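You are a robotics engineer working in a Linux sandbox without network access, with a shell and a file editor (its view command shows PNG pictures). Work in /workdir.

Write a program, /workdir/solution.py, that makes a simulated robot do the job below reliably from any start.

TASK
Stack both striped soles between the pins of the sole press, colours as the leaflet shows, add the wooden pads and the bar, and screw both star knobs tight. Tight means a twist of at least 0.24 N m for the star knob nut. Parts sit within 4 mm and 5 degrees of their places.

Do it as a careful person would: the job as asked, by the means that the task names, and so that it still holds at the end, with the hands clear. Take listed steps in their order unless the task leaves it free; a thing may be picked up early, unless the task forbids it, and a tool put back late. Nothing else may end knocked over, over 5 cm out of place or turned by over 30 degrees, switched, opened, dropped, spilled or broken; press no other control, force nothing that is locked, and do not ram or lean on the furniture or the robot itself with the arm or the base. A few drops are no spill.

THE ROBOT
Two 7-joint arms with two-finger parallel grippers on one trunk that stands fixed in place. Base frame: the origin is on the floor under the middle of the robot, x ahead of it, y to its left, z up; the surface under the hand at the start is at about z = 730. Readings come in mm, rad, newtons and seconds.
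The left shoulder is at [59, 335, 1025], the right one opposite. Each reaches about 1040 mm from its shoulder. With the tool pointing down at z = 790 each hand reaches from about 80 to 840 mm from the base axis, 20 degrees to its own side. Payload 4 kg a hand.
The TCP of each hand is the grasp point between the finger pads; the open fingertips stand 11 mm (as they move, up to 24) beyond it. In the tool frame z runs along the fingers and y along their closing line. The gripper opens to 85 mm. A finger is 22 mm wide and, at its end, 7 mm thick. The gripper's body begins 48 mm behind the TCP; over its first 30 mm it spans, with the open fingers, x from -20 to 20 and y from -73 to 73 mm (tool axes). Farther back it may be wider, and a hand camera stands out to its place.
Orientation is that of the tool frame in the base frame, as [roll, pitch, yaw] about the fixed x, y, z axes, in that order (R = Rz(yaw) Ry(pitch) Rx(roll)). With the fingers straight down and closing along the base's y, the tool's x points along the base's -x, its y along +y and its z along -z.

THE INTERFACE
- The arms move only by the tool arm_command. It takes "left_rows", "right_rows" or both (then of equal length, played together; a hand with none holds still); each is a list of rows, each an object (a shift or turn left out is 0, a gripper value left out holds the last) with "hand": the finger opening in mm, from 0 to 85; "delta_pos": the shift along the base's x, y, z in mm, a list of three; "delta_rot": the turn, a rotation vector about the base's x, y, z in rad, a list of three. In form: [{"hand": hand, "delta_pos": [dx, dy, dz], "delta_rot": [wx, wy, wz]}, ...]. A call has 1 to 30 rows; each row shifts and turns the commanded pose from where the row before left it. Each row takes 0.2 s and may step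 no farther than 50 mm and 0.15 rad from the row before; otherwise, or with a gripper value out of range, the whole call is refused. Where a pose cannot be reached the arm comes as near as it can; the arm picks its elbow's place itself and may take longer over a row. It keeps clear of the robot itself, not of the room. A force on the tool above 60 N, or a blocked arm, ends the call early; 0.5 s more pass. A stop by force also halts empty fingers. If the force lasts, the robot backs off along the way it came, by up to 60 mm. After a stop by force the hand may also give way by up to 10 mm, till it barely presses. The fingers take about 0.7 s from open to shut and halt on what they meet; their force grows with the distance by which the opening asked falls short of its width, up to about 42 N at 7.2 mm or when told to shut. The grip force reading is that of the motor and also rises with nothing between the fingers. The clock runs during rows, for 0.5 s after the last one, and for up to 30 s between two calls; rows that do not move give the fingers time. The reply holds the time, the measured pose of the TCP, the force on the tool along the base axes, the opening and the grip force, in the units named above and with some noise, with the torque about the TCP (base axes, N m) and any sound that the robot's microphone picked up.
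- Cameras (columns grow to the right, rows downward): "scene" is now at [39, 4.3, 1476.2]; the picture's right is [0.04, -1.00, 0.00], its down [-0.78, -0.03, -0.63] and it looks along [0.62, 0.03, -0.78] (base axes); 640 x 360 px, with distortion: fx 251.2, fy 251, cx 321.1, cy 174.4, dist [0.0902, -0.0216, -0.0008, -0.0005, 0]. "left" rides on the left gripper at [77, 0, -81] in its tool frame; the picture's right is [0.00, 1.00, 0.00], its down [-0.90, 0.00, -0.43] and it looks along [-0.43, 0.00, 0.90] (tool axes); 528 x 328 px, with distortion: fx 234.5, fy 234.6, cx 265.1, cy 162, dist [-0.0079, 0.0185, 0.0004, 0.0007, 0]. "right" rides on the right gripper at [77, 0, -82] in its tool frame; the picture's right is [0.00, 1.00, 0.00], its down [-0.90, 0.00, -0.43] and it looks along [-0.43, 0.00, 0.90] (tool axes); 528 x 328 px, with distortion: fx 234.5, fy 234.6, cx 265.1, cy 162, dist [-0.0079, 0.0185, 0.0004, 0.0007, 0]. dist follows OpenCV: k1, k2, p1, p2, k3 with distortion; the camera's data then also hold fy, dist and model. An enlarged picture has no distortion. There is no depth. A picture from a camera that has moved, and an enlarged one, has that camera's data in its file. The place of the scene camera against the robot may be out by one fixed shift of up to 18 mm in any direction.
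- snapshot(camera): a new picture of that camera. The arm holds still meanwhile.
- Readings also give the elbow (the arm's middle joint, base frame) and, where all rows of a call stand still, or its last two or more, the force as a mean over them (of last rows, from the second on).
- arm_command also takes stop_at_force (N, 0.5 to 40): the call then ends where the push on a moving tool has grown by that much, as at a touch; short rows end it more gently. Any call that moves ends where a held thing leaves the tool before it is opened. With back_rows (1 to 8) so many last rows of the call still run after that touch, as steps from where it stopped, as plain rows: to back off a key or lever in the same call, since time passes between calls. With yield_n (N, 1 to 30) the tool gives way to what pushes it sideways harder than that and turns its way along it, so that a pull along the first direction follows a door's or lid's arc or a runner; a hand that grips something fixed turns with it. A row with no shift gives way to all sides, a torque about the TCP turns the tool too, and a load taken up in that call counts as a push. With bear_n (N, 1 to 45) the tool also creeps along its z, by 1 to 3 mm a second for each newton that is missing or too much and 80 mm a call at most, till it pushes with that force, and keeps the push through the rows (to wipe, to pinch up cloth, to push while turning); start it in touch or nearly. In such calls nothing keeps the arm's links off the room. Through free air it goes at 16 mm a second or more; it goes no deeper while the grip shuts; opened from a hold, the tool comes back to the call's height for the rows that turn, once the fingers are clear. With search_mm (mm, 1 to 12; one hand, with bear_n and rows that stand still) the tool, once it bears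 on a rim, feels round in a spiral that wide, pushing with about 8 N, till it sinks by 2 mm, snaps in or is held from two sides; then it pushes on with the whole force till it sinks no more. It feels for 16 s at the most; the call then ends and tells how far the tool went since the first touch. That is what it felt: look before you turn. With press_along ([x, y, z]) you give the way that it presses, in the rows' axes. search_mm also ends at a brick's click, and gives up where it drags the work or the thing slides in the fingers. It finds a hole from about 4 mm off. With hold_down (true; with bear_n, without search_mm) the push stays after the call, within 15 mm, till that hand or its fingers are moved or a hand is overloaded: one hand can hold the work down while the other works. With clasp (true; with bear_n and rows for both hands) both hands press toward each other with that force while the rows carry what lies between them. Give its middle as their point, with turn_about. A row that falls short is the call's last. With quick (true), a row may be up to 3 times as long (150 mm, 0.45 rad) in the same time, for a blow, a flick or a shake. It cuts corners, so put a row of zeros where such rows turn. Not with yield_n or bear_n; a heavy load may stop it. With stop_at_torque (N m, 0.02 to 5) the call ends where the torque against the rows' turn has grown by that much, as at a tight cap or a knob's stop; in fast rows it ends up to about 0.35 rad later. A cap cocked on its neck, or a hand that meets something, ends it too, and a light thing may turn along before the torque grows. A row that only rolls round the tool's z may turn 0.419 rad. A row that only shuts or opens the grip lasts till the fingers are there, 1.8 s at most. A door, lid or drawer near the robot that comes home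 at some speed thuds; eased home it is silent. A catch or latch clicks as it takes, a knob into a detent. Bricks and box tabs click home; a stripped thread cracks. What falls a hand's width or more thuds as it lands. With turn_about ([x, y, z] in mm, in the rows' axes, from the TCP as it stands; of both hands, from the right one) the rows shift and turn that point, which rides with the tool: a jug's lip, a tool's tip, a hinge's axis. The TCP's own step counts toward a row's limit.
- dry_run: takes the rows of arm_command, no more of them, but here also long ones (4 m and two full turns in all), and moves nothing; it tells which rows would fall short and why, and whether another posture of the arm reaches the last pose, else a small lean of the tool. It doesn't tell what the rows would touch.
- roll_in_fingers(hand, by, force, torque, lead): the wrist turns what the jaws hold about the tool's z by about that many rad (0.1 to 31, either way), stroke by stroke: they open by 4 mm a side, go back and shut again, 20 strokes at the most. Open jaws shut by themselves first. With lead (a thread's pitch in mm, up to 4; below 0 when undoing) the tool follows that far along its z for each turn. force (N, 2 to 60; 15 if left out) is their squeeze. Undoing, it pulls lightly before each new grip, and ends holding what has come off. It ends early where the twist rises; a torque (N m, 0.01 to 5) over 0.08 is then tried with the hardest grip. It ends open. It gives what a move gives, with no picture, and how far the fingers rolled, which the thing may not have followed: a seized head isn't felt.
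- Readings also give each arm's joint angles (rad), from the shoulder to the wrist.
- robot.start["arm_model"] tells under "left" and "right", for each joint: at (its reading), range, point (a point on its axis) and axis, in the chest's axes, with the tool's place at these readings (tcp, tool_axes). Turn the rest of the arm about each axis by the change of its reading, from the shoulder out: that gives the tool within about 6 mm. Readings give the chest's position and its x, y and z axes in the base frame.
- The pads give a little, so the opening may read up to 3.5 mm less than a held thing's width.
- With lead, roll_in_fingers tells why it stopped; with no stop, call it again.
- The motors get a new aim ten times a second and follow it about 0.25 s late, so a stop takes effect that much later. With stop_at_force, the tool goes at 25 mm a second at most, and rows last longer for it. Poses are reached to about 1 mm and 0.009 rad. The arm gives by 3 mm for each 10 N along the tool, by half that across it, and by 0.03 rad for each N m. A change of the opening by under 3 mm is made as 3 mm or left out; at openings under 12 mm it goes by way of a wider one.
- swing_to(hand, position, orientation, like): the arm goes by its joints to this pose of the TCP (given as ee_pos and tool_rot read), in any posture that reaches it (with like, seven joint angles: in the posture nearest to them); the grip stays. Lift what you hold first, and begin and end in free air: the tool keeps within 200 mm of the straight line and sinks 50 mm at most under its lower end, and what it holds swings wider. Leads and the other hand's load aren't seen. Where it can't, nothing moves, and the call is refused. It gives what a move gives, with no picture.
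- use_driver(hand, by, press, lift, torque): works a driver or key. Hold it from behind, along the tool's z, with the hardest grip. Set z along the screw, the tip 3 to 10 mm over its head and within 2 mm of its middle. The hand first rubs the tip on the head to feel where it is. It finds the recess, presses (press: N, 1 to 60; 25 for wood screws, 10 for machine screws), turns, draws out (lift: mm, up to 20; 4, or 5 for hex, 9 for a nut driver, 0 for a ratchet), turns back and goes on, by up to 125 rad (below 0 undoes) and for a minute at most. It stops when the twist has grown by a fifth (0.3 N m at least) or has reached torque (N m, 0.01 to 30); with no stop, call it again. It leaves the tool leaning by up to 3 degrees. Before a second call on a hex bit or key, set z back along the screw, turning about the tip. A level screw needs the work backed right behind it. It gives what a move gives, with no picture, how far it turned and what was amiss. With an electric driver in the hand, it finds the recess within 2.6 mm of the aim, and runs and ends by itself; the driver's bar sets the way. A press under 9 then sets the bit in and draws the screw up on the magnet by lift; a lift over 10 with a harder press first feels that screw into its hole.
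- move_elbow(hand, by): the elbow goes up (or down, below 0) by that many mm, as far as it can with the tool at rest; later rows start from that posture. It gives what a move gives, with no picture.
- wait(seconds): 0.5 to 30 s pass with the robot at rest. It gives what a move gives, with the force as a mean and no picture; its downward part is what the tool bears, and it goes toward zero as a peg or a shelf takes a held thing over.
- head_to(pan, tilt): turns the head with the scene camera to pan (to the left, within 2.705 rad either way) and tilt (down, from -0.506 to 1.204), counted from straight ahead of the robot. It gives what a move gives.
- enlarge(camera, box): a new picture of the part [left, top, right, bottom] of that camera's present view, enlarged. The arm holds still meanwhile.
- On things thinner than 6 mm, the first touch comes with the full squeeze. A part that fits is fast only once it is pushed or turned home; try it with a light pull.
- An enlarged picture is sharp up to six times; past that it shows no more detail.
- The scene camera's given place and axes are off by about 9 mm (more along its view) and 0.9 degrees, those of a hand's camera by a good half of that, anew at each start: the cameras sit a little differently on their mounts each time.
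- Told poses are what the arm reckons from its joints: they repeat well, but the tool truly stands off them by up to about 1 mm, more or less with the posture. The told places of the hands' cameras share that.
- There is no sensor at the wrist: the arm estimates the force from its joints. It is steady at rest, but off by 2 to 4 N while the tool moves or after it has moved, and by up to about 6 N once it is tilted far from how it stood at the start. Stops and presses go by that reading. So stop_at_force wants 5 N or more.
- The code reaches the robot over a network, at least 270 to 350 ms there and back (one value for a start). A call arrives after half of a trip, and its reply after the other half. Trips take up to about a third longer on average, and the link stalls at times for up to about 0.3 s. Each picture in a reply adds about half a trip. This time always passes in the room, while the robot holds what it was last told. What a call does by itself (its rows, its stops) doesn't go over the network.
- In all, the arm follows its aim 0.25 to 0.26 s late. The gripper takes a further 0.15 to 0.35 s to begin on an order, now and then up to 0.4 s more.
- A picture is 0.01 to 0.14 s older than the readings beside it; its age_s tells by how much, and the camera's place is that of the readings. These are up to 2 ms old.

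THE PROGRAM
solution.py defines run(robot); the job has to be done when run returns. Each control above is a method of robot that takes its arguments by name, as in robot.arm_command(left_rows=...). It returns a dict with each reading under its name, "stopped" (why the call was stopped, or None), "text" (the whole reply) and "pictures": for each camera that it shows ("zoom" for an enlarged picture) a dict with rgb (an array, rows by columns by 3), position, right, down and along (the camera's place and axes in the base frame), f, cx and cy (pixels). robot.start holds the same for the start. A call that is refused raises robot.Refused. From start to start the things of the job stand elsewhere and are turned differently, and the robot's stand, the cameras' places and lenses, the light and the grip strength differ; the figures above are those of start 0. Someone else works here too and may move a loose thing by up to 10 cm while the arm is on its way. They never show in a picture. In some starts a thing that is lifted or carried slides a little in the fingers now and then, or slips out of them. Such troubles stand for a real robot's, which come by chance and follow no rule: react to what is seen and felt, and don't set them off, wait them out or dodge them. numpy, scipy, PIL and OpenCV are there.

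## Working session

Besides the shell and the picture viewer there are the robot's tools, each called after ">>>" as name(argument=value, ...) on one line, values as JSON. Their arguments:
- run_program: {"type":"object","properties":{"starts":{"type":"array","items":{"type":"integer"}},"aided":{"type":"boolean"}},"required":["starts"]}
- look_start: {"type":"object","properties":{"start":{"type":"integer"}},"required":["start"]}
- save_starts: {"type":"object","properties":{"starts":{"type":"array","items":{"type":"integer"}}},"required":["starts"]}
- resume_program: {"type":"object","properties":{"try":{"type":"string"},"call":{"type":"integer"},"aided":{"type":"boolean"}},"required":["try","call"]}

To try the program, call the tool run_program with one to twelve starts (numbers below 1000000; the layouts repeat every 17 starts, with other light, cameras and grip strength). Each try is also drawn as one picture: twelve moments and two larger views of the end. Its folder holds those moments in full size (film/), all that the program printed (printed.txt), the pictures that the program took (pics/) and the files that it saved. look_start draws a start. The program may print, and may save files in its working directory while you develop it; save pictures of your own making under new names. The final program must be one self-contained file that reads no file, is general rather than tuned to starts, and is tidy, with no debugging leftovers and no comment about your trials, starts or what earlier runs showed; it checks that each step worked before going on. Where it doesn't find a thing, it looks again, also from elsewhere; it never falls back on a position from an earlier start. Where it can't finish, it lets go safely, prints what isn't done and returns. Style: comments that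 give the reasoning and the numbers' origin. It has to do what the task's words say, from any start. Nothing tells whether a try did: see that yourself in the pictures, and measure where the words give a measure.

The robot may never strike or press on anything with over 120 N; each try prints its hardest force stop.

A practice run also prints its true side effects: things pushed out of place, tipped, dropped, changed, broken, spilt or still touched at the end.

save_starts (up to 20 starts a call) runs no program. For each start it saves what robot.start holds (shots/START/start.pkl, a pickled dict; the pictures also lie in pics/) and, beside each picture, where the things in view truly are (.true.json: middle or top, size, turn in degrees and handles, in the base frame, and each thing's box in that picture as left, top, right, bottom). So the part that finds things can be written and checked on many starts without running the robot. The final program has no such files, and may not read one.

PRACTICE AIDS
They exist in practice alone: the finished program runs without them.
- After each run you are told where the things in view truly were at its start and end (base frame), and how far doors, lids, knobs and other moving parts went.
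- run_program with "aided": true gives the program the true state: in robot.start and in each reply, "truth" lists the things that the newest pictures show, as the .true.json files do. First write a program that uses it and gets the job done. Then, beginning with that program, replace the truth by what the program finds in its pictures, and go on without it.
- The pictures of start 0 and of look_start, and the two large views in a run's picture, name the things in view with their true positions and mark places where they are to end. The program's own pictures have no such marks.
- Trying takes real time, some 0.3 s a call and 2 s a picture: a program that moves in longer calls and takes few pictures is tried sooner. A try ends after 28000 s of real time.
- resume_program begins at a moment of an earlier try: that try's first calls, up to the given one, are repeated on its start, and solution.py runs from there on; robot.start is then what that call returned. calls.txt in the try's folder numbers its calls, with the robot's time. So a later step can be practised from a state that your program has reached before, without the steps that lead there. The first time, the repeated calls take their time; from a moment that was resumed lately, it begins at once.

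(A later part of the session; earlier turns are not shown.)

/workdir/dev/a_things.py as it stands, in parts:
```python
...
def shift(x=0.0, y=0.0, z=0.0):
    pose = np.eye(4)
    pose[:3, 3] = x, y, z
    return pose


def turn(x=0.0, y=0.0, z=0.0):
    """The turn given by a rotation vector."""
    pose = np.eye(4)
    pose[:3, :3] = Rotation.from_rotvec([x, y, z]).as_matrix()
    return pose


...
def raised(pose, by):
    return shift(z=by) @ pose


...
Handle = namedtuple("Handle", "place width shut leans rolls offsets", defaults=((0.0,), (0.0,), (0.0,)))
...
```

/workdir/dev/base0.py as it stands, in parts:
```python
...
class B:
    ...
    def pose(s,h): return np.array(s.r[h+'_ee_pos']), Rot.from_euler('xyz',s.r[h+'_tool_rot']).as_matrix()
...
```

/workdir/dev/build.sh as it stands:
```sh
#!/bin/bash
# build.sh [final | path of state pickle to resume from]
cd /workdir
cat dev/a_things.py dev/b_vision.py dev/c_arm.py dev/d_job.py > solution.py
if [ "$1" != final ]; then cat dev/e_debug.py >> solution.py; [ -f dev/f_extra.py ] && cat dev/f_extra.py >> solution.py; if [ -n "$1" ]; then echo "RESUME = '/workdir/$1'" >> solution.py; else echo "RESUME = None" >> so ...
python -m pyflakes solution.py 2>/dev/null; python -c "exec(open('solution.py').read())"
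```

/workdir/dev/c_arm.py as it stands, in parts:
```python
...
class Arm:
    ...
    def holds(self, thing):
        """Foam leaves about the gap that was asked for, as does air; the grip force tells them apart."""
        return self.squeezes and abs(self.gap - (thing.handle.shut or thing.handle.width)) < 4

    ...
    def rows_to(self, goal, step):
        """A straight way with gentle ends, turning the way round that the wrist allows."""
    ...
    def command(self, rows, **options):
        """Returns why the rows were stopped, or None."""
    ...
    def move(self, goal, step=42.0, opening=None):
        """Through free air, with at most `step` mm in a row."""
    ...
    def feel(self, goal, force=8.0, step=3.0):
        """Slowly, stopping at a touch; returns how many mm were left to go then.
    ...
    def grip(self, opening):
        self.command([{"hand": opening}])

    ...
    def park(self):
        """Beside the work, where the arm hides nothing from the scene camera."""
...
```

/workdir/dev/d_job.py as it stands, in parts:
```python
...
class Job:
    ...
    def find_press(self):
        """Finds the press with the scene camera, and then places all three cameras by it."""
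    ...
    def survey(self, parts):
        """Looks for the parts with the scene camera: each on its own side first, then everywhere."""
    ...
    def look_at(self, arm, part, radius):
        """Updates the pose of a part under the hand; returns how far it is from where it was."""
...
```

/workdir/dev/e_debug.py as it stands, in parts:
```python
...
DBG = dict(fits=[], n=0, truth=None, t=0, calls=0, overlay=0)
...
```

```bash
cd /workdir && grep -E "TRIAL|STOP|EXTRA" runs/019_start12/printed.txt | cut -c1-220; head -30 runs/019_start12/calls.txt | cut -c1-250
```

```text
   STOP call 43 arm_command stopped in row 2 (left hand): the held thing left the tool; the commanded pose is now the measured one
TRIAL left orange layer -22.5 1.5 0 35 FAIL it does not come along [[612.0, 184.0]]
TRIAL left orange layer -24 1.5 0 35 sup 0.99 dhold [ 0.5 -1.4  0.1  2.  -0.4 -0.7] gap 34.4 f 6.0 err [-0.5 -0.9  0.3] true yaw 88.0 tilt 180 [[612.0, 184.0]]
TRIAL left orange layer -25.5 1.5 0 35 sup 0.99 dhold [ 0.6 -0.8 -2.5 -0.6  2.8 -0.1] gap 35.5 f 4.3 err [-1.  -0.3  0.8] true yaw 88.0 tilt 176 [[613.0, 182.0]]
   STOP call 84 arm_command stopped in row 1 (left hand): the held thing left the tool; the commanded pose is now the measured one
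TRIAL left orange layer -27 1.5 0 35 FAIL the fingers do not hold it [[613.0, 182.0]]
   STOP call 97 arm_command stopped in row 2 (left hand): the held thing left the tool; the commanded pose is now the measured one
TRIAL left orange layer -25 -1.5 0 35 FAIL it does not come along [[614.0, 182.0]]
   STOP call 113 arm_command stopped in row 30 (left hand): the held thing left the tool; the commanded pose is now the measured one
TRIAL left orange layer -25 -3 0 35 sup 0.91 dhold [-0.9 -0.4  1.4 -2.6 -2.3 -0.2] gap 35.9 f 2.3 err [-0.9  0.4  4.1] true yaw 87.0 tilt 179 [[614.0, 181.0]]
   STOP call 123 arm_command stopped in row 1 (left hand): the held thing left the tool; the commanded pose is now the measured one
TRIAL left orange layer -25 3 0.2 35 FAIL it does not come along [[614.0, 181.0]]
TRIAL left orange layer -25 3 -0.2 35 sup 0.99 dhold [ 0.  -0.5  0.2 -1.3  0.1  0.7] gap 36.3 f 3.9 err [-0.6 -1.3  0.5] true yaw 87.0 tilt 180 [[614.0, 181.0]]
TRIAL left orange layer -26.5 4.5 0.2 35 sup 1.00 dhold [-0.2 -0.6 -0.2  0.1 -1.1  0.3] gap 35.9 f 3.7 err [-1.3 -0.3  1.1] true yaw 86.0 tilt 180 [[614.0, 181.0]]
TRIAL left orange layer -26.5 4.5 -0.2 35 sup 0.98 dhold [-0.2 -0.5  1.  -0.9 -0.5  0.3] gap 35.9 f 3.5 err [-0.1 -0.7  1.1] true yaw 85.0 tilt 180 [[614.0, 181.0]]
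   STOP call 187 arm_command stopped in row 21 (left hand): the held thing left the tool; the commanded pose is now the measured one
TRIAL left orange layer -22.5 1.5 0 32 sup 1.00 dhold [ 1.  -0.8  0.1  0.8 -0.5  0.5] gap 33.7 f 7.4 err [-0.7 -1.2  0.7] true yaw 85.0 tilt 180 [[614.0, 181.0]]
TRIAL left orange layer -24 1.5 0 32 sup 1.00 dhold [ 0.9 -0.7 -1.2 -0.7  1.8  0.4] gap 34.0 f 6.7 err [-0.4 -0.7  1. ] true yaw 85.0 tilt 178 [[614.0, 181.0]]
   STOP call 215 arm_command stopped in row 7 (left hand): the held thing left the tool; the commanded pose is now the measured one
TRIAL left orange layer -25.5 1.5 0 32 FAIL it does not come along [[614.0, 181.0]]
   STOP call 225 arm_command stopped in row 7 (left hand): the held thing left the tool; the commanded pose is now the measured one
TRIAL left orange layer -27 1.5 0 32 FAIL it does not come along [[614.0, 181.0]]
TRIAL left orange layer -25 -1.5 0 32 sup 0.98 dhold [-0.  -0.8 -0.2 -0.5 -0.6  0.3] gap 34.0 f 6.7 err [-0.8 -0.7  1.2] true yaw 82.0 tilt 180 [[614.0, 181.0]]
TRIAL left orange layer -25 -3 0 32 FAIL the fingers do not hold it [[614.0, 181.0]]
   STOP call 260 arm_command stopped in row 2 (left hand): the held thing left the tool; the commanded pose is now the measured one
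TRIAL left orange layer -25 3 0.2 32 FAIL it does not come along [[615.0, 180.0]]
   STOP call 270 arm_command stopped in row 2 (left hand): the held thing left the tool; the commanded pose is now the measured one
TRIAL left orange layer -25 3 -0.2 32 FAIL it does not come along [[615.0, 180.0]]
TRIAL left orange layer -26.5 4.5 0.2 32 sup 0.98 dhold [ 0.5 -0.5 -3.9  1.1 -0.5  0.6] gap 33.7 f 7.8 err [-1.5 -0.3 -0.1] true yaw 80.0 tilt 180 [[616.0, 186.0]]
TRIAL left orange layer -26.5 4.5 -0.2 32 sup 0.99 dhold [ 0.2 -1.3 -2.2  0.5  2.6 -0.7] gap 33.3 f 8.2 err [-0.  -0.8  1.1] true yaw 79.0 tilt 177 [[616.0, 186.0]]
   STOP call 313 arm_command stopped in row 2 (right hand): the held thing left the tool; the commanded pose is now the measured one
TRIAL right blue layer -22.5 1.5 0 35 FAIL it does not come along [[616.0, -451.0]]
TRIAL right blue layer -24 1.5 0 35 sup 0.98 dhold [ 0.1 -0.2 -0.9  0.3 -0.7 -0.5] gap 35.9 f 3.7 err [ 0.7 -0.5  1.5] true yaw -93.0 tilt 0 [[616.0, -451.0]]
TRIAL right blue layer -25.5 1.5 0 35 sup 0.96 dhold [-0.1 -0.3 -0.1  0.7 -0.7 -0.2] gap 35.9 f 3.5 err [ 0.5 -0.6  1.4] true yaw -92.0 tilt 0 [[616.0, -450.0]]
TRIAL right blue layer -27 1.5 0 35 sup 0.96 dhold [-0.2 -0.5 -0.5  1.6 -0.3 -0.2] gap 35.9 f 3.4 err [-0.1 -1.   0.5] true yaw -91.0 tilt 0 [[616.0, -450.0]]
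   STOP call 370 arm_command stopped in row 1 (right hand): the held thing left the tool; the commanded pose is now the measured one
TRIAL right blue layer -25 -1.5 0 35 sup 0.98 dhold [ 0.8  0.  -0.4  0.3  2.2  0.2] gap 35.1 f 4.4 err [ 0.3 -0.8  1.8] true yaw -90.0 tilt 3 [[616.0, -450.0]]
TRIAL right blue layer -25 -3 0 35 FAIL the fingers do not hold it [[616.0, -450.0]]
TRIAL right blue layer -25 3 0.2 35 sup 0.99 dhold [-1.  -0.1  0.1  0.4 -1.3 -0.2] gap 35.9 f 3.4 err [-0.1 -0.8  0.8] true yaw -91.0 tilt 0 [[617.0, -450.0]]
TRIAL right blue layer -25 3 -0.2 35 sup 0.98 dhold [ 0.5 -0.3  0.3  0.   0.1 -0.4] gap 35.1 f 4.6 err [ 0.8 -1.1  1.5] true yaw -92.0 tilt 0 [[617.0, -450.0]]
TRIAL right blue layer -26.5 4.5 0.2 35 sup 0.98 dhold [ 0.7  1.7 -3.6  0.  -0.6  2.9] gap 36.3 f 3.0 err [-0.3 -0.8  1.1] true yaw -88.0 tilt 0 [[617.0, -443.0]]
TRIAL right blue layer -26.5 4.5 -0.2 35 sup 1.00 dhold [-0.3 -0.4 -0.5  0.9 -0.2 -0.4] gap 35.9 f 3.5 err [ 0.8 -0.9  1.2] true yaw -91.0 tilt 0 [[617.0, -443.0]]
TRIAL right blue layer -22.5 1.5 0 32 sup 0.99 dhold [ 0.4  0.3 -1.6 -2.6  0.3  0.6] gap 33.7 f 9.3 err [0.7 0.2 0.1] true yaw -92.0 tilt 0 [[617.0, -443.0]]
   STOP call 477 arm_command stopped in row 1 (right hand): the held thing left the tool; the commanded pose is now the measured one
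TRIAL right blue layer -24 1.5 0 32 FAIL the right arm did not arrive (stopped in row 1 (right hand): the held thing left the tool; [[617.0, -443.0]]
TRIAL right blue layer -25.5 1.5 0 32 FAIL it has moved [[618.0, -443.0]]
   STOP call 492 arm_command stopped in row 2 (right hand): the held thing left the tool; the commanded pose is now the measured one
TRIAL right blue layer -27 1.5 0 32 FAIL it does not come along [[618.0, -443.0]]
TRIAL right blue layer -25 -1.5 0 32 sup 0.98 dhold [ 0.4  0.3 -0.3 -0.4 -0.3  0.8] gap 33.7 f 7.9 err [ 0.1 -0.6  0.9] true yaw -94.0 tilt 0 [[617.0, -445.0]]
TRIAL right blue layer -25 -3 0 32 FAIL the fingers do not hold it [[617.0, -445.0]]
TRIAL right blue layer -25 3 0.2 32 sup 0.98 dhold [-0.2 -0.3 -0.1  0.9 -1.2 -0.5] gap 33.3 f 8.0 err [-0.8 -0.6  1.5] true yaw -95.0 tilt 0 [[617.0, -445.0]]
TRIAL right blue layer -25 3 -0.2 32 sup 0.98 dhold [ 0.4 -0.4 -1.2  1.5  0.2 -0.4] gap 34.0 f 6.6 err [ 0.7 -0.7  0.4] true yaw -95.0 tilt 0 [[617.0, -445.0]]
   STOP call 558 arm_command stopped in row 1 (right hand): the held thing left the tool; the commanded pose is now the measured one
TRIAL right blue layer -26.5 4.5 0.2 32 sup 0.98 dhold [ 1.3  1.7 -3.7  0.8 -0.4  2.8] gap 34.0 f 6.1 err [-0.2 -0.3  0.9] true yaw -92.0 tilt 0 [[620.0, -437.0]]
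   STOP call 575 arm_command stopped in row 7 (right hand): the held thing left the tool; the commanded pose is now the measured one
TRIAL right blue layer -26.5 4.5 -0.2 32 FAIL it does not come along [[620.0, -437.0]]
1 6.8 s arm_command
2 12.4 s arm_command
3 14.1 s head_to
4 14.4 s snapshot
5 15.0 s enlarge
6 17.0 s enlarge
7 21.8 s arm_command
8 22.1 s enlarge
9 26.5 s arm_command
10 26.9 s enlarge
11 30.6 s arm_command
12 31.0 s enlarge
13 35.1 s arm_command
14 35.5 s enlarge
15 39.2 s arm_command
16 39.5 s enlarge
17 44.1 s arm_command
18 44.5 s enlarge
19 46.5 s arm_command
20 50.7 s arm_command
21 54.3 s arm_command
22 54.7 s enlarge
23 59.0 s arm_command
24 59.4 s enlarge
25 63.1 s arm_command
26 63.4 s enlarge
27 67.7 s arm_command
28 68.0 s enlarge
29 71.8 s arm_command
30 72.1 s enlarge
```

```bash
cd /workdir && for d in runs/01[0-8]_*; do echo "$d: picks $(grep -c '^GRIP' $d/printed.txt) left: $(grep -c 'left the tool' $d/printed.txt) nothold: $(grep -c 'do not hold' $d/printed.txt)"; done; ls runs/019_start12 | head -20; ls runs/019_start12/pics | wc -l
```

```text
runs/010_start0: picks 8 left: 0 nothold: 8
runs/011_start0: picks 2 left: 0 nothold: 0
runs/012_start0: picks 18 left: 2 nothold: 2
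runs/013_start0: picks 2 left: 0 nothold: 0
runs/014_start0: picks 2 left: 0 nothold: 0
runs/015_start1: picks 25 left: 0 nothold: 0
runs/015_start12: picks 10 left: 3 nothold: 2
runs/015_start14: picks 9 left: 1 nothold: 7
runs/015_start5: picks 15 left: 1 nothold: 9
runs/016_start1: picks 1 left: 0 nothold: 0
runs/017_start1: picks 1 left: 0 nothold: 0
runs/018_start12: picks 42 left: 17 nothold: 2
runs/018_start14: picks 18 left: 2 nothold: 0
runs/018_start5: picks 18 left: 0 nothold: 0
calls.txt
film
film.png
o038_look.jpg
o040_look.jpg
o048_look.jpg
o050_look.jpg
o056_hand.jpg
o064_look.jpg
o066_look.jpg
o072_hand.jpg
o080_look.jpg
o082_look.jpg
o090_over.jpg
o092_look.jpg
o094_look.jpg
o102_look.jpg
o104_look.jpg
o110_hand.jpg
o118_look.jpg
216
```

```bash
cd /workdir && sed -n 37,60p runs/019_start12/calls.txt | tr '\n' ';'; echo; sed -n 92,104p runs/019_start12/calls.txt | tr '\n' ';'; echo; sed -n 208,232p runs/019_start12/calls.txt | tr '\n' ';'; echo; grep -v "^  *$" runs/019_start12/printed.txt | sed -n 1,40p | cut -c1-260
```

```text
37 93.9 s arm_command;38 94.2 s enlarge;39 95.5 s arm_command;40 95.9 s enlarge;41 98.8 s arm_command;42 100.3 s arm_command;43 101.2 s arm_command;44 102.5 s arm_command;45 104.7 s arm_command;46 106.7 s arm_command;47 108.4 s arm_command;48 108.8 s enlarge;49 110.2 s arm_command;50 110.6 s enlarge;51 113.4 s arm_command;52 115.0 s arm_command;53 117.3 s arm_command;54 119.5 s arm_command;55 121.4 s arm_command;56 121.8 s enlarge;57 124.0 s arm_command;58 125.9 s arm_command;59 132.5 s arm_command;60 134.1 s arm_command;
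92 192.4 s enlarge;93 193.8 s arm_command;94 194.1 s enlarge;95 196.9 s arm_command;96 198.4 s arm_command;97 199.3 s arm_command;98 200.8 s arm_command;99 203.0 s arm_command;100 205.1 s arm_command;101 206.8 s arm_command;102 207.1 s enlarge;103 208.4 s arm_command;104 208.7 s enlarge;
208 411.7 s arm_command;209 413.4 s arm_command;210 413.8 s enlarge;211 415.1 s arm_command;212 415.5 s enlarge;213 418.4 s arm_command;214 420.0 s arm_command;215 422.6 s arm_command;216 424.1 s arm_command;217 426.4 s arm_command;218 428.4 s arm_command;219 430.1 s arm_command;220 430.5 s enlarge;221 431.8 s arm_command;222 432.1 s enlarge;223 435.0 s arm_command;224 436.4 s arm_command;225 439.4 s arm_command;226 440.9 s arm_command;227 443.1 s arm_command;228 445.1 s arm_command;229 446.8 s arm_command;230 447.2 s enlarge;231 448.5 s arm_command;232 448.8 s enlarge;
      free [525.1 274.3 748. ] [0.31, -0.32, -2.36] 1.00
  [38 t94] look left orange layer sup 1.00 n3 [525.2 274.3 748.4] [0.0, -0.01, -2.34] err [-0.8 -0.7  0.4] true yaw 88.0 tilt 180  | seat [-73.  347.2  -6. ]
      free [525.2 273.9 747.9] [0.43, -0.13, -2.35] 1.00
  [40 t96] look left orange layer sup 1.00 n3 [525.3 273.9 748.4] [0.0, -0.01, -2.32] err [-0.7 -1.1  0.4] true yaw 88.0 tilt 180  | seat [-72.9 346.9  -6. ]
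   STOP call 43 arm_command stopped in row 2 (left hand): the held thing left the tool; the commanded pose is now the measured one
TRIAL left orange layer -22.5 1.5 0 35 FAIL it does not come along [[612.0, 184.0]]
      free [526.4 272.9 748.1] [1.0, -0.31, -1.86] 1.00
  [48 t108] look left orange layer sup 1.00 n3 [526.5 273.  748.4] [0.0, -0.01, -1.86] err [-0.5 -1.   0.4] true yaw 88.0 tilt 180  | seat [-71.7 345.9  -6. ]
      free [526.6 272.6 748.1] [0.18, -0.1, -1.86] 1.00
  [50 t110] look left orange layer sup 1.00 n3 [526.7 272.6 748.4] [0.0, -0.01, -1.85] err [-0.3 -1.4  0.4] true yaw 88.0 tilt 180  | seat [-71.5 345.6  -6. ]
  [56 t121] hand left orange layer sup 0.99 n2 [527.5 211.  842.3] [1.86, -0.4, -2.44] err [-0.5 -0.9  0.3] true yaw 88.0 tilt 180 | hold [-24.4   4.9  15.7] [-2.02, 0.45, 4.44] gap 34.4 f 6.0 | seat [-70.9 283.9  87.9]
TRIAL left orange layer -24 1.5 0 35 sup 0.99 dhold [ 0.5 -1.4  0.1  2.  -0.4 -0.7] gap 34.4 f 6.0 err [-0.5 -0.9  0.3] true yaw 88.0 tilt 180 [[612.0, 184.0]]
      free [525.9 273.4 748.1] [0.57, -0.33, -1.08] 1.00
  [64 t140] look left orange layer sup 1.00 n3 [526.1 273.4 748.4] [0.0, -0.01, -1.07] err [-0.9 -0.6  0.4] true yaw 89.0 tilt 180  | seat [-72.1 346.4  -6. ]
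      free [526.2 273.4 748. ] [0.82, -0.2, -1.08] 1.00
  [66 t142] look left orange layer sup 1.00 n3 [526.3 273.5 748.4] [0.0, -0.01, -1.05] err [-0.7 -0.5  0.4] true yaw 89.0 tilt 180  | seat [-71.9 346.4  -6. ]
  [72 t153] hand left orange layer sup 0.99 n2 [526.2 212.7 839.8] [-0.49, 2.85, -1.57] err [-1.  -0.3  0.8] true yaw 88.0 tilt 176 | hold [-27.    3.8  17. ] [0.5, -2.84, 3.92] gap 35.5 f 4.3 | seat [-72.3 285.6  85.4]
TRIAL left orange layer -25.5 1.5 0 35 sup 0.99 dhold [ 0.6 -0.8 -2.5 -0.6  2.8 -0.1] gap 35.5 f 4.3 err [-1.  -0.3  0.8] true yaw 88.0 tilt 176 [[613.0, 182.0]]
      free [526.4 273.3 747.8] [0.67, -0.29, -1.75] 1.00
  [80 t172] look left orange layer sup 1.00 n3 [526.7 273.4 748.4] [0.0, -0.01, -1.74] err [-0.3 -0.6  0.4] true yaw 88.0 tilt 180  | seat [-71.6 346.3  -6. ]
      free [526.5 273.2 748.1] [0.54, -0.13, -1.75] 1.00
  [82 t173] look left orange layer sup 1.00 n3 [526.6 273.2 748.4] [0.0, -0.01, -1.74] err [-0.4 -0.8  0.4] true yaw 88.0 tilt 180  | seat [-71.7 346.1  -6. ]
   STOP call 84 arm_command stopped in row 1 (left hand): the held thing left the tool; the commanded pose is now the measured one
TRIAL left orange layer -27 1.5 0 35 FAIL the fingers do not hold it [[613.0, 182.0]]
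OVERLOOK [90] left orange layer [526.6 273.2 842.4] sup 1.00 n4 [527.1 272.8 747.8] [-0.48, -0.73, -3.08] err [-0.8 -0.3 -0.2] true yaw 87.0 tilt 180 cpu 0.4
      free [527.4 272.2 748. ] [0.77, -0.41, -3.0] 1.00
  [92 t192] look left orange layer sup 1.00 n3 [527.6 272.3 748.4] [0.0, -0.01, -2.97] err [-0.4 -0.7  0.4] true yaw 87.0 tilt 180  | seat [-70.6 345.2  -6. ]
      free [527.6 272.4 748.1] [0.69, -0.18, -3.03] 1.00
  [94 t194] look left orange layer sup 1.00 n3 [527.8 272.4 748.4] [0.0, -0.01, -3.03] err [-0.2 -0.6  0.4] true yaw 87.0 tilt 180  | seat [-70.5 345.3  -6. ]
   STOP call 97 arm_command stopped in row 2 (left hand): the held thing left the tool; the commanded pose is now the measured one
TRIAL left orange layer -25 -1.5 0 35 FAIL it does not come along [[614.0, 182.0]]
      free [528.  271.7 748.1] [0.27, -0.37, -3.17] 1.00
  [102 t207] look left orange layer sup 1.00 n3 [528.2 271.7 748.4] [0.0, -0.01, -3.17] err [-0.8 -0.3  0.4] true yaw 87.0 tilt 180  | seat [-70.  344.6  -6. ]
      free [528.  271.5 748. ] [0.63, -0.12, -3.17] 1.00
  [104 t208] look left orange layer sup 1.00 n3 [528.1 271.5 748.4] [0.0, -0.01, -3.15] err [-0.9 -0.5  0.4] true yaw 87.0 tilt 180  | seat [-70.2 344.4  -6. ]
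  [110 t220] hand left orange layer sup 0.91 n2 [528.  210.5 844.1] [-2.87, -2.05, -3.3] err [-0.9  0.4  4.1] true yaw 87.0 tilt 179 | hold [-23.3   2.7  20.1] [2.68, 2.22, 3.99] gap 35.9 f 2.3 | seat [-70.4 283.4  89.6]
   STOP call 113 arm_command stopped in row 30 (left hand): the held thing left the tool; the commanded pose is now the measured one
TRIAL left orange layer -25 -3 0 35 sup 0.91 dhold [-0.9 -0.4  1.4 -2.6 -2.3 -0.2] gap 35.9 f 2.3 err [-0.9  0.4  4.1] true yaw 87.0 tilt 179 [[614.0, 181.0]]
      free [528.5 271.6 747.9] [1.18, -0.41, -3.26] 1.00
  [118 t238] look left orange layer sup 1.00 n3 [528.7 271.7 748.4] [0.0, -0.0, -3.23] err [-0.3 -0.3  0.4] true yaw 87.0 tilt 180  | seat [-69.6 344.6  -6. ]
```

```bash
cd /workdir && cat > dev/f_extra.py <<'EOF'

def do(self):
    self.find_press(); self.survey(self.parts)
    V = [(-24, 1.5, 0, 35)] * 5 + [(-24, 1.5, 0, 32)] * 5 + [(-24, 1.5, 0, 28)] * 5 + [(-24, 1.5, 0, 0)] * 4 + [(-24, 4, 0, 33)] * 5
    for part in (self.parts[2],):
        arm = self.arms[part.side < 0]; self.park(but=arm)
        def st(tag):
            r = arm.reading; s = '%s g%.1f f%.1f F%s%s' % (tag, arm.gap, r[arm.name + '_finger_force'], np.round(r[arm.name + '_force']).astype(int).tolist(), ' STOP' if r['stopped'] else '')
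            return s
        def tr():
            self.robot.snapshot(camera=arm.name)
            t = [t for t in DBG['truth'] if 'orange' in t['name']]; t = min(t, key=lambda t: np.linalg.norm(part.pose[:3, 3] - t['centre']))
            return '%s tilt %s' % (t['centre'], t['tilt'])
        for x, d, lean, shut in V:
            h = Handle(shift(x, part.side * 3.2, -d - 6) @ turn(z=part.side * 0.066), 39.8, shut or 30, (lean,))
            part.thing = part.thing._replace(handle=h)
            _, hold, roll = next(holds(part.thing))
            arm.move(raised(part.pose @ hold, 25), opening=52); self.look_at(arm, part, 110)
            log = []
            short = arm.feel(part.pose @ hold); log.append(st('down %.1f' % short))
            arm.grip(shut); log.append(st('grip')); log.append(tr())
            arm.command([{}] * 2); log.append(st('rest'))
            arm.command(arm.rows_to(raised(arm.pose, 12), 3)); log.append(st('lift'))
            arm.command([{}] * 2); log.append(st('rest')); log.append(tr())
            arm.command(arm.rows_to(raised(part.pose @ hold, 0.5), 4)); log.append(st('back'))
            arm.grip(52)
            print('TRIAL', DBG['calls'], x, d, shut, ' | '.join(log))
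Job.do = do
EOF
dev/build.sh runs/018_start12/s036.pkl
```

```text
(no output)
```

>>> resume_program(try="018_start12", call=36, aided=true)

```text
start 12: the program ran to its end; ended at 146 s after 37 calls; force stops 0; side effects: none; picture: runs/020_start12/film.png
truly, at the start (base frame, mm): black sole layer middle [702.0, 180.0, 745.0], turned 88.0 degrees; orange sole layer middle [526.0, 275.0, 745.0], turned 88.0 degrees; white sole layer middle [698.0, 92.0, 745.0], turned 88.0 degrees; blue sole layer middle [518.0, 99.0, 745.0], turned 88.0 degrees; yellow sole layer middle [706.0, 268.0, 745.0], turned 88.0 degrees; pressure pad middle [522.0, 187.0, 749.0], turned 88.0 degrees; black sole layer middle [526.0, -449.0, 745.0], turned -91.0 degrees; orange sole layer middle [705.0, -540.0, 745.0], turned -91.0 degrees; white sole layer middle [527.0, -361.0, 745.0], turned -91.0 degrees; blue sole layer middle [706.0, -452.0, 745.0], turned -91.0 degrees; yellow sole layer middle [525.0, -537.0, 745.0], turned -91.0 degrees; pressure pad middle [707.0, -364.0, 749.0], turned -91.0 degrees; press bar middle [717.0, -106.0, 737.0], turned -89.0 degrees; star knob nut middle [484.0, -67.0, 740.0], turned -47.0 degrees; star knob nut middle [419.0, -82.0, 740.0], turned 177.0 degrees; slatted rest middle [616.0, -451.0, 736.0], turned -91.0 degrees
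truly, at the end (base frame, mm): black sole layer middle [702.0, 180.0, 745.0], turned 88.0 degrees; orange sole layer middle [526.0, 272.0, 745.0], turned 88.0 degrees; white sole layer middle [698.0, 92.0, 745.0], turned 88.0 degrees; blue sole layer middle [518.0, 99.0, 745.0], turned 88.0 degrees; yellow sole layer middle [705.0, 268.0, 745.0], turned 88.0 degrees; pressure pad middle [522.0, 187.0, 749.0], turned 88.0 degrees; black sole layer middle [526.0, -449.0, 745.0], turned -91.0 degrees; orange sole layer middle [705.0, -540.0, 745.0], turned -91.0 degrees; white sole layer middle [527.0, -361.0, 745.0], turned -91.0 degrees; blue sole layer middle [706.0, -452.0, 745.0], turned -91.0 degrees; yellow sole layer middle [525.0, -537.0, 745.0], turned -91.0 degrees; pressure pad middle [707.0, -364.0, 749.0], turned -91.0 degrees; press bar middle [717.0, -106.0, 737.0], turned -89.0 degrees; star knob nut middle [484.0, -67.0, 740.0], turned -47.0 degrees; star knob nut middle [419.0, -82.0, 740.0], turned 177.0 degrees; slatted rest middle [616.0, -451.0, 736.0], turned -91.0 degrees
.0, 180.0, 745.0], 88.0, 180), ('orange', [526.0, 272.0, 745.0], 88.0, 180), ('white', [698.0, 92.0, 745.0], 88.0, 180), ('blue', [518.0, 99.0, 745.0], 88.0, 180), ('yellow', [705.0, 268.0, 745.0], 88.0, 180), ('pressure', [522.0, 187.0, 749.0], 88.0, 180), ('black', [526.0, -449.0, 745.0], -91.0, 0), ('orange', [705.0, -540.0, 745.0], -91.0, 0), ('white', [527.0, -361.0, 745.0], -91.0, 0), ('blue', [706.0, -452.0, 745.0], -91.0, 0), ('yellow', [525.0, -537.0, 745.0], -91.0, 0), ('pressure', [707.0, -364.0, 749.0], -91.0, 0), ('press', [717.0, -106.0, 737.0], -89.0, 0), ('star', [484.0, -67.0, 740.0], -47.0, 0), ('star', [419.0, -82.0, 740.0], 177.0, 0)]
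                                                                                                                                                                                                       
                                                                                                                                                                                                       
                                                                                                                                                                                                       
                                                                                                                                                                                                       
                                                                                                                                                                                                       
                                                                                                                                                                                                       
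                                                                                                                                                                                                       
                                                                                                                                                                                                       
                                                                                                                                                                                                       
END calls 73 t 145.6 cpu 0.689164634
```

```bash
cd /workdir && grep -v "^  *$" runs/020_start12/printed.txt | cut -c1-330 | head -40
```

```text
      free [525.3 274.5 748.1] [0.54, -0.22, -2.31] 1.00
  [38 t94] look left orange layer sup 1.00 n3 [525.5 274.5 748.4] [0.0, -0.01, -2.3] err [-0.5 -0.5  0.4] true yaw 88.0 tilt 180  | seat [-72.8 347.4  -6. ]
TRIAL 47 -24 1.5 35 down 0.0 g52.5 f0.1 F[0, -1, -1] | grip g34.4 f6.7 F[0, -1, 0] | [526.0, 274.0, 745.0] tilt 180 | rest g34.4 f5.6 F[0, -1, 1] | lift g34.4 f5.6 F[0, -1, 0] | rest g34.4 f5.6 F[0, -1, 0] | [526.0, 274.0, 756.0] tilt 180 | back g34.4 f5.9 F[0, 0, 1]
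      free [525.3 273.4 747.8] [0.51, -0.23, -1.92] 1.00
  [49 t109] look left orange layer sup 1.00 n3 [525.5 273.4 748.4] [0.0, -0.01, -1.88] err [-0.5 -0.6  0.4] true yaw 88.0 tilt 180  | seat [-72.7 346.4  -6. ]
TRIAL 58 -24 1.5 35 down 0.0 g52.2 f0.1 F[0, -1, 0] | grip g35.9 f3.5 F[-1, -1, 1] | [527.0, 273.0, 745.0] tilt 180 | rest g35.9 f4.1 F[0, -1, 1] | lift g35.9 f3.3 F[1, -1, 0] | rest g35.9 f3.2 F[1, -1, 0] | [527.0, 273.0, 756.0] tilt 180 | back g35.9 f3.4 F[0, 1, 0]
      free [525.6 272.4 748. ] [0.15, -0.17, -1.84] 1.00
  [60 t124] look left orange layer sup 1.00 n3 [525.8 272.4 748.4] [0.0, -0.01, -1.83] err [-0.2 -0.6  0.4] true yaw 88.0 tilt 180  | seat [-72.5 345.3  -6. ]
   STOP call 65 arm_command stopped in row 7 (left hand): the held thing left the tool; the commanded pose is now the measured one
TRIAL 69 -24 1.5 35 down 0.0 g52.2 f0.0 F[1, 0, 0] | grip g35.9 f4.1 F[1, 0, 1] | [526.0, 272.0, 745.0] tilt 180 | rest g35.9 f3.9 F[1, 0, 2] | lift g34.8 f0.0 F[1, 0, 0] STOP | rest g34.8 f0.0 F[1, 0, 0] | [526.0, 272.0, 745.0] tilt 180 | back g35.1 f0.7 F[-3, 0, 10]
Stopped: the left arm did not arrive (out of reach).
Not done: left black layer, right black layer, left orange layer, right orange layer, left white layer, right white layer, left blue layer, right blue layer, left yellow layer, right yellow layer, left pad, right pad, bar, left knob, right knob
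FINAL [('black', [702.0, 180.0, 745.0], 88.0, 180), ('orange', [526.0, 272.0, 745.0], 88.0, 180), ('white', [698.0, 92.0, 745.0], 88.0, 180), ('blue', [518.0, 99.0, 745.0], 88.0, 180), ('yellow', [705.0, 268.0, 745.0], 88.0, 180), ('pressure', [522.0, 187.0, 749.0], 88.0, 180), ('black', [526.0, -449.0, 745.0], -91.0, 0), ('oran
END calls 73 t 145.6 cpu 0.689164634
```

```bash
cd /workdir && python - <<'EOF'
s=open('dev/f_extra.py').read()
s=s.replace("            arm.command(arm.rows_to(raised(part.pose @ hold, 0.5), 4)); log.append(st('back'))\n","            if arm.squeezes: arm.feel(raised(part.pose @ hold, 0.5), step=4); log.append(st('back'))\n")
s=s.replace("V = [(-24, 1.5, 0, 35)] * 5 + [(-24, 1.5, 0, 32)] * 5 + [(-24, 1.5, 0, 28)] * 5 + [(-24, 1.5, 0, 0)] * 4 + [(-24, 4, 0, 33)] * 5","V = [(-24, 1.5, 0, 35)] * 6 + [(-24, 1.5, 0, 32)] * 6 + [(-24, 1.5, 0, 28)] * 6 + [(-24, 1.5, 0, 0)] * 6 + [(-24, 5, 0, 33)] * 6")
s=s.replace("Job.do = do","""    part = self.parts[10]; _, hold, roll = next(h for h in holds(part.thing) if h[0] < 0.01)
    for k in range(10):
        arm.move(raised(part.pose @ hold, 35), opening=52); self.look_at(arm, part, 110); log = []
        arm.feel(part.pose @ hold); arm.grip(0); log.append(st('grip'))
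        arm.command(arm.rows_to(raised(arm.pose, 12), 3)); log.append(st('lift'))
        if arm.squeezes: arm.feel(raised(part.pose @ hold, 0.5), step=4); log.append(st('back'))
        arm.grip(52); print('TRIAL pad', ' | '.join(log))
Job.do = do""")
open('dev/f_extra.py','w').write(s)
e=open('dev/e_debug.py').read()
open('dev/e_debug.py','w').write(e)
EOF
dev/build.sh runs/018_start12/s036.pkl
```

```text
(no output)
```

>>> resume_program(try="018_start12", call=36, aided=true)

```text
start 12: the program ran to its end; ended at 696 s after 399 calls; force stops 0; side effects: none; picture: runs/021_start12/film.png
truly, at the start (base frame, mm): black sole layer middle [702.0, 180.0, 745.0], turned 88.0 degrees; orange sole layer middle [526.0, 275.0, 745.0], turned 88.0 degrees; white sole layer middle [698.0, 92.0, 745.0], turned 88.0 degrees; blue sole layer middle [518.0, 99.0, 745.0], turned 88.0 degrees; yellow sole layer middle [706.0, 268.0, 745.0], turned 88.0 degrees; pressure pad middle [522.0, 187.0, 749.0], turned 88.0 degrees; black sole layer middle [526.0, -449.0, 745.0], turned -91.0 degrees; orange sole layer middle [705.0, -540.0, 745.0], turned -91.0 degrees; white sole layer middle [527.0, -361.0, 745.0], turned -91.0 degrees; blue sole layer middle [706.0, -452.0, 745.0], turned -91.0 degrees; yellow sole layer middle [525.0, -537.0, 745.0], turned -91.0 degrees; pressure pad middle [707.0, -364.0, 749.0], turned -91.0 degrees; press bar middle [717.0, -106.0, 737.0], turned -89.0 degrees; star knob nut middle [484.0, -67.0, 740.0], turned -47.0 degrees; star knob nut middle [419.0, -82.0, 740.0], turned 177.0 degrees; slatted rest middle [616.0, -451.0, 736.0], turned -91.0 degrees
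truly, at the end (base frame, mm): black sole layer middle [713.0, 170.0, 745.0], turned 90.0 degrees; orange sole layer middle [539.0, 248.0, 745.0], turned 97.0 degrees; white sole layer middle [714.0, 82.0, 745.0], turned 91.0 degrees; blue sole layer middle [534.0, 81.0, 745.0], turned 90.0 degrees; yellow sole layer middle [712.0, 259.0, 745.0], turned 90.0 degrees; pressure pad middle [530.0, 165.0, 749.0], turned 87.0 degrees; black sole layer middle [526.0, -449.0, 745.0], turned -91.0 degrees; orange sole layer middle [705.0, -540.0, 745.0], turned -91.0 degrees; white sole layer middle [527.0, -361.0, 745.0], turned -91.0 degrees; blue sole layer middle [706.0, -452.0, 745.0], turned -91.0 degrees; yellow sole layer middle [525.0, -537.0, 745.0], turned -91.0 degrees; pressure pad middle [707.0, -364.0, 749.0], turned -91.0 degrees; press bar middle [717.0, -106.0, 737.0], turned -89.0 degrees; star knob nut middle [484.0, -67.0, 740.0], turned -47.0 degrees; star knob nut middle [419.0, -82.0, 740.0], turned 177.0 degrees; slatted rest middle [616.0, -451.0, 736.0], turned -91.0 degrees
0, 170.0, 745.0], 90.0, 180), ('orange', [539.0, 248.0, 745.0], 97.0, 180), ('white', [714.0, 82.0, 745.0], 91.0, 180), ('blue', [534.0, 81.0, 745.0], 90.0, 180), ('yellow', [712.0, 259.0, 745.0], 90.0, 180), ('pressure', [530.0, 165.0, 749.0], 87.0, 180), ('black', [526.0, -449.0, 745.0], -91.0, 0), ('orange', [705.0, -540.0, 745.0], -91.0, 0), ('white', [527.0, -361.0, 745.0], -91.0, 0), ('blue', [706.0, -452.0, 745.0], -91.0, 0), ('yellow', [525.0, -537.0, 745.0], -91.0, 0), ('pressure', [707.0, -364.0, 749.0], -91.0, 0), ('press', [717.0, -106.0, 737.0], -89.0, 0), ('star', [484.0, -67.0, 740.0], -47.0, 0), ('star', [419.0, -82.0, 740.0], 177.0, 0)]
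                                                                                                                                                                                                       
                                                                                                                                                                                                       
                                                                                                                                                                                                       
                                                                                                                                                                                                       
                                                                                                                                                                                                       
                                                                                                                                                                                                       
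                                                                                                                                                                                                       
                                                                                                                                                                                                       
                                                                                                                                                                                                       
END calls 435 t 695.6 cpu 4.757139585
```

```bash
cd /workdir && grep -E "TRIAL|Stopped|Trace" runs/021_start12/printed.txt | sed 's/ F\[[^]]*\]//g; s/\.0,/,/g; s/\.0\]/]/g' | cut -c1-250
```

```text
TRIAL 47 -24 1.5 35 down 0.0 g52.5 f0.1 | grip g36.3 f3.3 STOP | [526, 275, 745] tilt 180 | rest g36.6 f4.7 STOP | lift g35.1 f4.9 | rest g35.1 f5.0 | [527, 274, 756] tilt 180 | back g35.1 f4.8
TRIAL 58 -24 1.5 35 down 0.0 g52.2 f0.0 | grip g35.9 f4.1 | [526, 273, 745] tilt 180 | rest g35.9 f4.4 | lift g35.9 f3.5 | rest g35.9 f3.4 | [526, 273, 756] tilt 180 | back g35.9 f3.5
TRIAL 69 -24 1.5 35 down 0.0 g52.9 f0.0 | grip g35.9 f4.4 | [526, 272, 745] tilt 180 | rest g35.9 f4.5 | lift g35.9 f3.5 | rest g35.9 f3.8 | [527, 272, 756] tilt 180 | back g35.9 f3.9
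TRIAL 80 -24 1.5 35 down 0.0 g52.9 f0.1 | grip g35.9 f5.1 | [526, 272, 745] tilt 180 | rest g35.9 f4.6 | lift g35.9 f4.1 | rest g35.9 f3.9 | [525, 271, 756] tilt 180 | back g35.9 f3.6
TRIAL 91 -24 1.5 35 down 0.0 g52.9 f0.1 | grip g35.9 f4.6 | [527, 271, 745] tilt 180 | rest g35.9 f4.1 | lift g35.5 f3.9 | rest g35.5 f3.9 | [527, 270, 756] tilt 180 | back g35.5 f4.0
TRIAL 102 -24 1.5 35 down 0.0 g52.5 f0.0 | grip g36.6 f4.8 STOP | [527, 269, 745] tilt 180 | rest g35.1 f4.6 | lift g35.1 f5.0 | rest g35.1 f5.3 | [527, 269, 756] tilt 180 | back g35.1 f4.6
TRIAL 113 -24 1.5 32 down 0.0 g51.4 f0.0 | grip g34.0 f8.0 | [528, 270, 745] tilt 180 | rest g34.0 f7.5 | lift g34.0 f6.9 | rest g34.0 f6.3 | [527, 268, 755] tilt 180 | back g34.0 f6.9
TRIAL 123 -24 1.5 32 down 0.0 g52.5 f0.0 | grip g31.1 f34.9 | [528, 269, 745] tilt 180 | rest g35.1 f12.3 STOP | lift g35.5 f0.0 STOP | rest g32.6 f0.0 | [528, 269, 745] tilt 180
TRIAL 133 -24 1.5 32 down 0.0 g52.5 f0.0 | grip g31.1 f30.9 | [529, 268, 745] tilt 180 | rest g32.9 f10.3 | lift g31.1 f0.1 STOP | rest g32.6 f0.0 | [530, 268, 745] tilt 180
TRIAL 143 -24 1.5 32 down 0.0 g52.5 f0.0 | grip g31.8 f24.3 | [530, 268, 745] tilt 180 | rest g35.1 f20.7 STOP | lift g41.4 f0.1 STOP | rest g31.8 f0.1 | [530, 268, 745] tilt 180
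TRIAL 154 -24 1.5 32 down 0.0 g52.2 f0.1 | grip g34.0 f7.5 | [531, 267, 745] tilt 180 | rest g34.0 f7.0 | lift g34.0 f7.4 | rest g34.0 f6.9 | [531, 266, 756] tilt 180 | back g34.0 f7.4
TRIAL 164 -24 1.5 32 down 0.0 g52.5 f0.1 | grip g31.4 f30.5 | [531, 266, 745] tilt 180 | rest g35.1 f19.8 | lift g27.4 f1.4 STOP | rest g31.4 f0.1 | [532, 266, 745] tilt 180
TRIAL 175 -24 1.5 28 down 0.0 g52.5 f0.1 | grip g31.1 f15.5 | [532, 265, 745] tilt 180 | rest g31.1 f14.7 | lift g31.1 f14.8 | rest g31.1 f14.5 | [532, 266, 755] tilt 180 | back g31.1 f14.6
TRIAL 186 -24 1.5 28 down 0.0 g52.2 f0.1 | grip g30.3 f18.1 | [534, 265, 745] tilt 180 | rest g30.7 f15.8 | lift g30.7 f15.4 | rest g30.7 f15.6 | [534, 265, 756] tilt 180 | back g30.7 f15.9
TRIAL 197 -24 1.5 28 down 0.0 g52.2 f0.0 | grip g30.7 f17.3 | [535, 264, 745] tilt 180 | rest g30.7 f16.2 | lift g30.7 f16.2 | rest g30.7 f16.6 | [535, 264, 756] tilt 180 | back g30.7 f16.6
TRIAL 208 -24 1.5 28 down 0.0 g52.2 f0.1 | grip g31.4 f13.3 | [536, 262, 745] tilt 180 | rest g30.7 f16.7 | lift g30.7 f16.3 | rest g30.7 f17.3 | [535, 262, 756] tilt 180 | back g30.7 f16.5
TRIAL 219 -24 1.5 28 down 0.0 g52.2 f0.0 | grip g30.7 f16.1 | [536, 262, 745] tilt 180 | rest g30.7 f16.7 | lift g30.7 f16.0 | rest g30.7 f15.8 | [535, 262, 756] tilt 180 | back g30.7 f15.7
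TRIAL 230 -24 1.5 28 down 0.0 g52.2 f0.1 | grip g30.7 f16.5 | [536, 261, 745] tilt 180 | rest g30.7 f15.7 | lift g30.7 f16.1 | rest g30.7 f15.5 | [536, 261, 756] tilt 180 | back g30.7 f16.0
TRIAL 241 -24 1.5 0 down 0.0 g52.2 f0.0 | grip g28.1 f41.2 | [536, 261, 745] tilt 180 | rest g28.5 f41.2 | lift g28.1 f41.5 | rest g28.1 f41.3 | [536, 261, 756] tilt 180 | back g28.1 f41.0
TRIAL 252 -24 1.5 0 down 0.0 g52.2 f0.1 | grip g27.8 f40.2 | [536, 261, 745] tilt 180 | rest g28.1 f40.9 | lift g27.8 f40.6 | rest g27.8 f39.5 | [536, 261, 755] tilt 180 | back g28.1 f39.9
TRIAL 263 -24 1.5 0 down 0.0 g52.5 f0.0 | grip g28.1 f41.9 | [537, 260, 745] tilt 180 | rest g28.1 f40.3 | lift g28.1 f40.5 | rest g28.1 f40.2 | [537, 260, 756] tilt 180 | back g28.1 f39.8
TRIAL 274 -24 1.5 0 down 0.0 g51.4 f0.1 | grip g27.8 f43.4 | [537, 259, 745] tilt 180 | rest g27.8 f43.9 | lift g27.8 f44.3 | rest g27.8 f43.9 | [537, 259, 756] tilt 180 | back g27.8 f43.8
TRIAL 285 -24 1.5 0 down 0.0 g52.5 f0.1 | grip g27.8 f43.6 | [537, 259, 745] tilt 180 | rest g27.8 f43.8 | lift g27.8 f43.2 | rest g27.8 f43.7 | [538, 258, 755] tilt 180 | back g27.8 f43.8
TRIAL 296 -24 1.5 0 down 0.0 g52.5 f0.1 | grip g27.8 f43.3 | [539, 258, 745] tilt 180 | rest g27.8 f44.2 | lift g27.8 f43.0 | rest g27.8 f43.8 | [539, 258, 756] tilt 180 | back g27.8 f43.6
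TRIAL 307 -24 5 33 down 0.0 g52.5 f0.1 | grip g32.6 f23.8 | [539, 256, 745] tilt 180 | rest g35.9 f3.1 | lift g38.1 f11.1 STOP | rest g34.8 f5.3 | [540, 256, 745] tilt 180 | back g34.8 f5.6 STOP
TRIAL 318 -24 5 33 down 0.0 g52.5 f0.1 | grip g32.9 f25.7 | [540, 255, 745] tilt 180 | rest g35.1 f5.5 STOP | lift g42.9 f0.1 STOP | rest g33.3 f8.3 | [540, 256, 745] tilt 180 | back g33.3 f9.2
TRIAL 329 -24 5 33 down 0.0 g52.5 f0.1 | grip g32.6 f10.4 | [541, 255, 745] tilt 180 | rest g32.6 f10.4 | lift g32.6 f10.1 | rest g32.6 f10.0 | [541, 255, 755] tilt 180 | back g32.6 f9.7
TRIAL 340 -24 5 33 down 0.0 g52.9 f0.0 | grip g34.4 f5.8 | [541, 253, 745] tilt 180 | rest g34.4 f5.5 | lift g34.4 f5.6 | rest g34.4 f5.7 | [541, 254, 756] tilt 180 | back g34.4 f5.6
TRIAL 351 -24 5 33 down 0.0 g52.2 f0.0 | grip g34.8 f5.9 | [541, 253, 745] tilt 180 | rest g34.8 f5.5 | lift g34.8 f5.5 | rest g34.8 f5.2 | [541, 253, 756] tilt 180 | back g34.8 f5.7
TRIAL 362 -24 5 33 down 0.0 g52.2 f0.1 | grip g33.3 f20.2 | [542, 252, 745] tilt 180 | rest g32.9 f28.2 | lift g34.4 f7.2 | rest g34.4 f7.5 | [541, 252, 756] tilt 180 | back g34.4 f7.9
TRIAL pad grip g39.6 f44.0 | lift g39.6 f44.0 | back g39.6 f44.2
TRIAL pad grip g39.6 f42.8 | lift g39.6 f43.2 | back g39.6 f43.5
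TRIAL pad grip g39.6 f43.2 | lift g39.6 f42.6 | back g39.6 f43.0
TRIAL pad grip g39.6 f44.0 | lift g39.6 f44.1 | back g39.6 f44.2
TRIAL pad grip g39.6 f43.9 | lift g39.6 f43.8 | back g39.6 f44.2
TRIAL pad grip g40.0 f43.9 | lift g40.0 f43.3 | back g40.0 f43.5
TRIAL pad grip g39.6 f43.0 | lift g39.6 f43.4 | back g39.6 f42.9
TRIAL pad grip g39.6 f43.1 | lift g39.6 f42.8 | back g39.6 f42.4
TRIAL pad grip g39.6 f42.8 | lift g39.6 f43.5 | back g39.6 f43.1
TRIAL pad grip g40.0 f44.0 | lift g40.0 f43.2 | back g40.0 f43.3
```

```bash
cd /workdir
python - <<'EOF'
import json,glob,numpy as np
for s in range(17):
    T={}
    for f in glob.glob(f'shots/{s}/pics/*.true.json'):
        d=json.load(open(f)); L=d if isinstance(d,list) else d.get('things',d)
        for t in L: T[(t['name'],tuple(np.round(t.get('centre',t.get('top')))))]=t
    if s==0: print(set(k[0] for k in T)); print([t for k,t in T.items() if 'press' in k[0] and 'pad' not in k[0]])
    print(s,[(k[0][:12],[int(v) for v in k[1]],t.get('yaw')) for k,t in T.items() if 'layer' not in k[0] and 'pad' not in k[0]])
EOF
```

```text
{'press bar', 'yellow sole layer', 'star knob nut', 'black sole layer', 'white sole layer', 'pressure pad', 'orange sole layer', 'blue sole layer', 'slatted rest'}
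[{'name': 'press bar', 'centre': [789.0, 20.0, 737.0], 'size': [262.0, 26.0, 14.0], 'yaw': -90.0, 'tilt': 0, 'foot_top_z': [730.0, 744.0], 'box': [169, 250, 252, 263]}]
0 [('press bar', [789, 20, 737], -90.0), ('star knob nu', [532, 108, 740], 135.0), ('star knob nu', [492, -22, 740], 129.0), ('slatted rest', [623, -262, 736], -87.0)]
1 [('press bar', [781, -55, 737], -98.0), ('star knob nu', [537, -70, 740], 99.0), ('star knob nu', [475, -178, 740], 154.0)]
2 [('press bar', [740, -6, 737], -99.0), ('star knob nu', [487, -148, 740], 59.0), ('star knob nu', [473, -13, 740], -129.0), ('slatted rest', [581, 280, 736], -91.0)]
3 [('press bar', [704, -69, 737], -94.0), ('star knob nu', [423, -32, 740], 17.0), ('star knob nu', [394, -151, 740], 153.0), ('slatted rest', [583, -399, 736], -83.0)]
4 [('press bar', [775, 51, 737], -83.0), ('star knob nu', [500, 37, 740], 106.0), ('star knob nu', [478, -25, 740], 39.0), ('slatted rest', [637, 346, 736], -96.0)]
5 [('press bar', [794, 51, 737], -83.0), ('star knob nu', [533, -59, 740], 135.0), ('star knob nu', [487, 98, 740], -101.0), ('slatted rest', [665, 357, 736], -95.0)]
6 [('press bar', [758, 47, 737], -86.0), ('star knob nu', [469, 116, 740], 111.0), ('star knob nu', [482, 6, 740], -178.0), ('slatted rest', [664, -278, 736], -81.0)]
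7 [('press bar', [683, -113, 737], -92.0), ('star knob nu', [368, -224, 740], -84.0), ('star knob nu', [436, -134, 740], 39.0), ('slatted rest', [531, -430, 736], -90.0)]
8 [('press bar', [691, 86, 737], -100.0), ('star knob nu', [375, -36, 740], -53.0), ('star knob nu', [392, 102, 740], -7.0), ('slatted rest', [554, -245, 736], -95.0)]
9 [('press bar', [718, -98, 737], -94.0), ('star knob nu', [470, -152, 740], 98.0), ('star knob nu', [455, -39, 740], 55.0), ('slatted rest', [607, 203, 736], -95.0)]
10 [('press bar', [796, -10, 737], -91.0), ('star knob nu', [469, 33, 740], -165.0), ('star knob nu', [484, -45, 740], 69.0), ('slatted rest', [638, 311, 736], -93.0)]
11 [('press bar', [723, -120, 737], -90.0), ('star knob nu', [433, -182, 740], 121.0), ('star knob nu', [455, -120, 740], 70.0), ('slatted rest', [621, 186, 736], -93.0)]
12 [('press bar', [717, -106, 737], -89.0), ('star knob nu', [484, -67, 740], -47.0), ('star knob nu', [419, -82, 740], 177.0), ('slatted rest', [616, -451, 736], -91.0)]
13 [('press bar', [721, -102, 737], -95.0), ('star knob nu', [411, -146, 740], -94.0), ('star knob nu', [434, -276, 740], 88.0), ('slatted rest', [608, 211, 736], -89.0)]
14 [('press bar', [725, -10, 737], -85.0), ('star knob nu', [389, 63, 740], -91.0), ('star knob nu', [423, -113, 740], -154.0), ('slatted rest', [625, -345, 736], -101.0)]
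15 [('press bar', [692, -14, 737], -90.0), ('star knob nu', [405, 84, 740], 11.0), ('star knob nu', [428, -29, 740], -139.0), ('slatted rest', [527, -356, 736], -91.0)]
16 [('press bar', [825, -29, 737], -96.0), ('star knob nu', [491, -98, 740], -129.0), ('star knob nu', [523, 38, 740], -9.0), ('slatted rest', [630, 273, 736], -92.0)]
```

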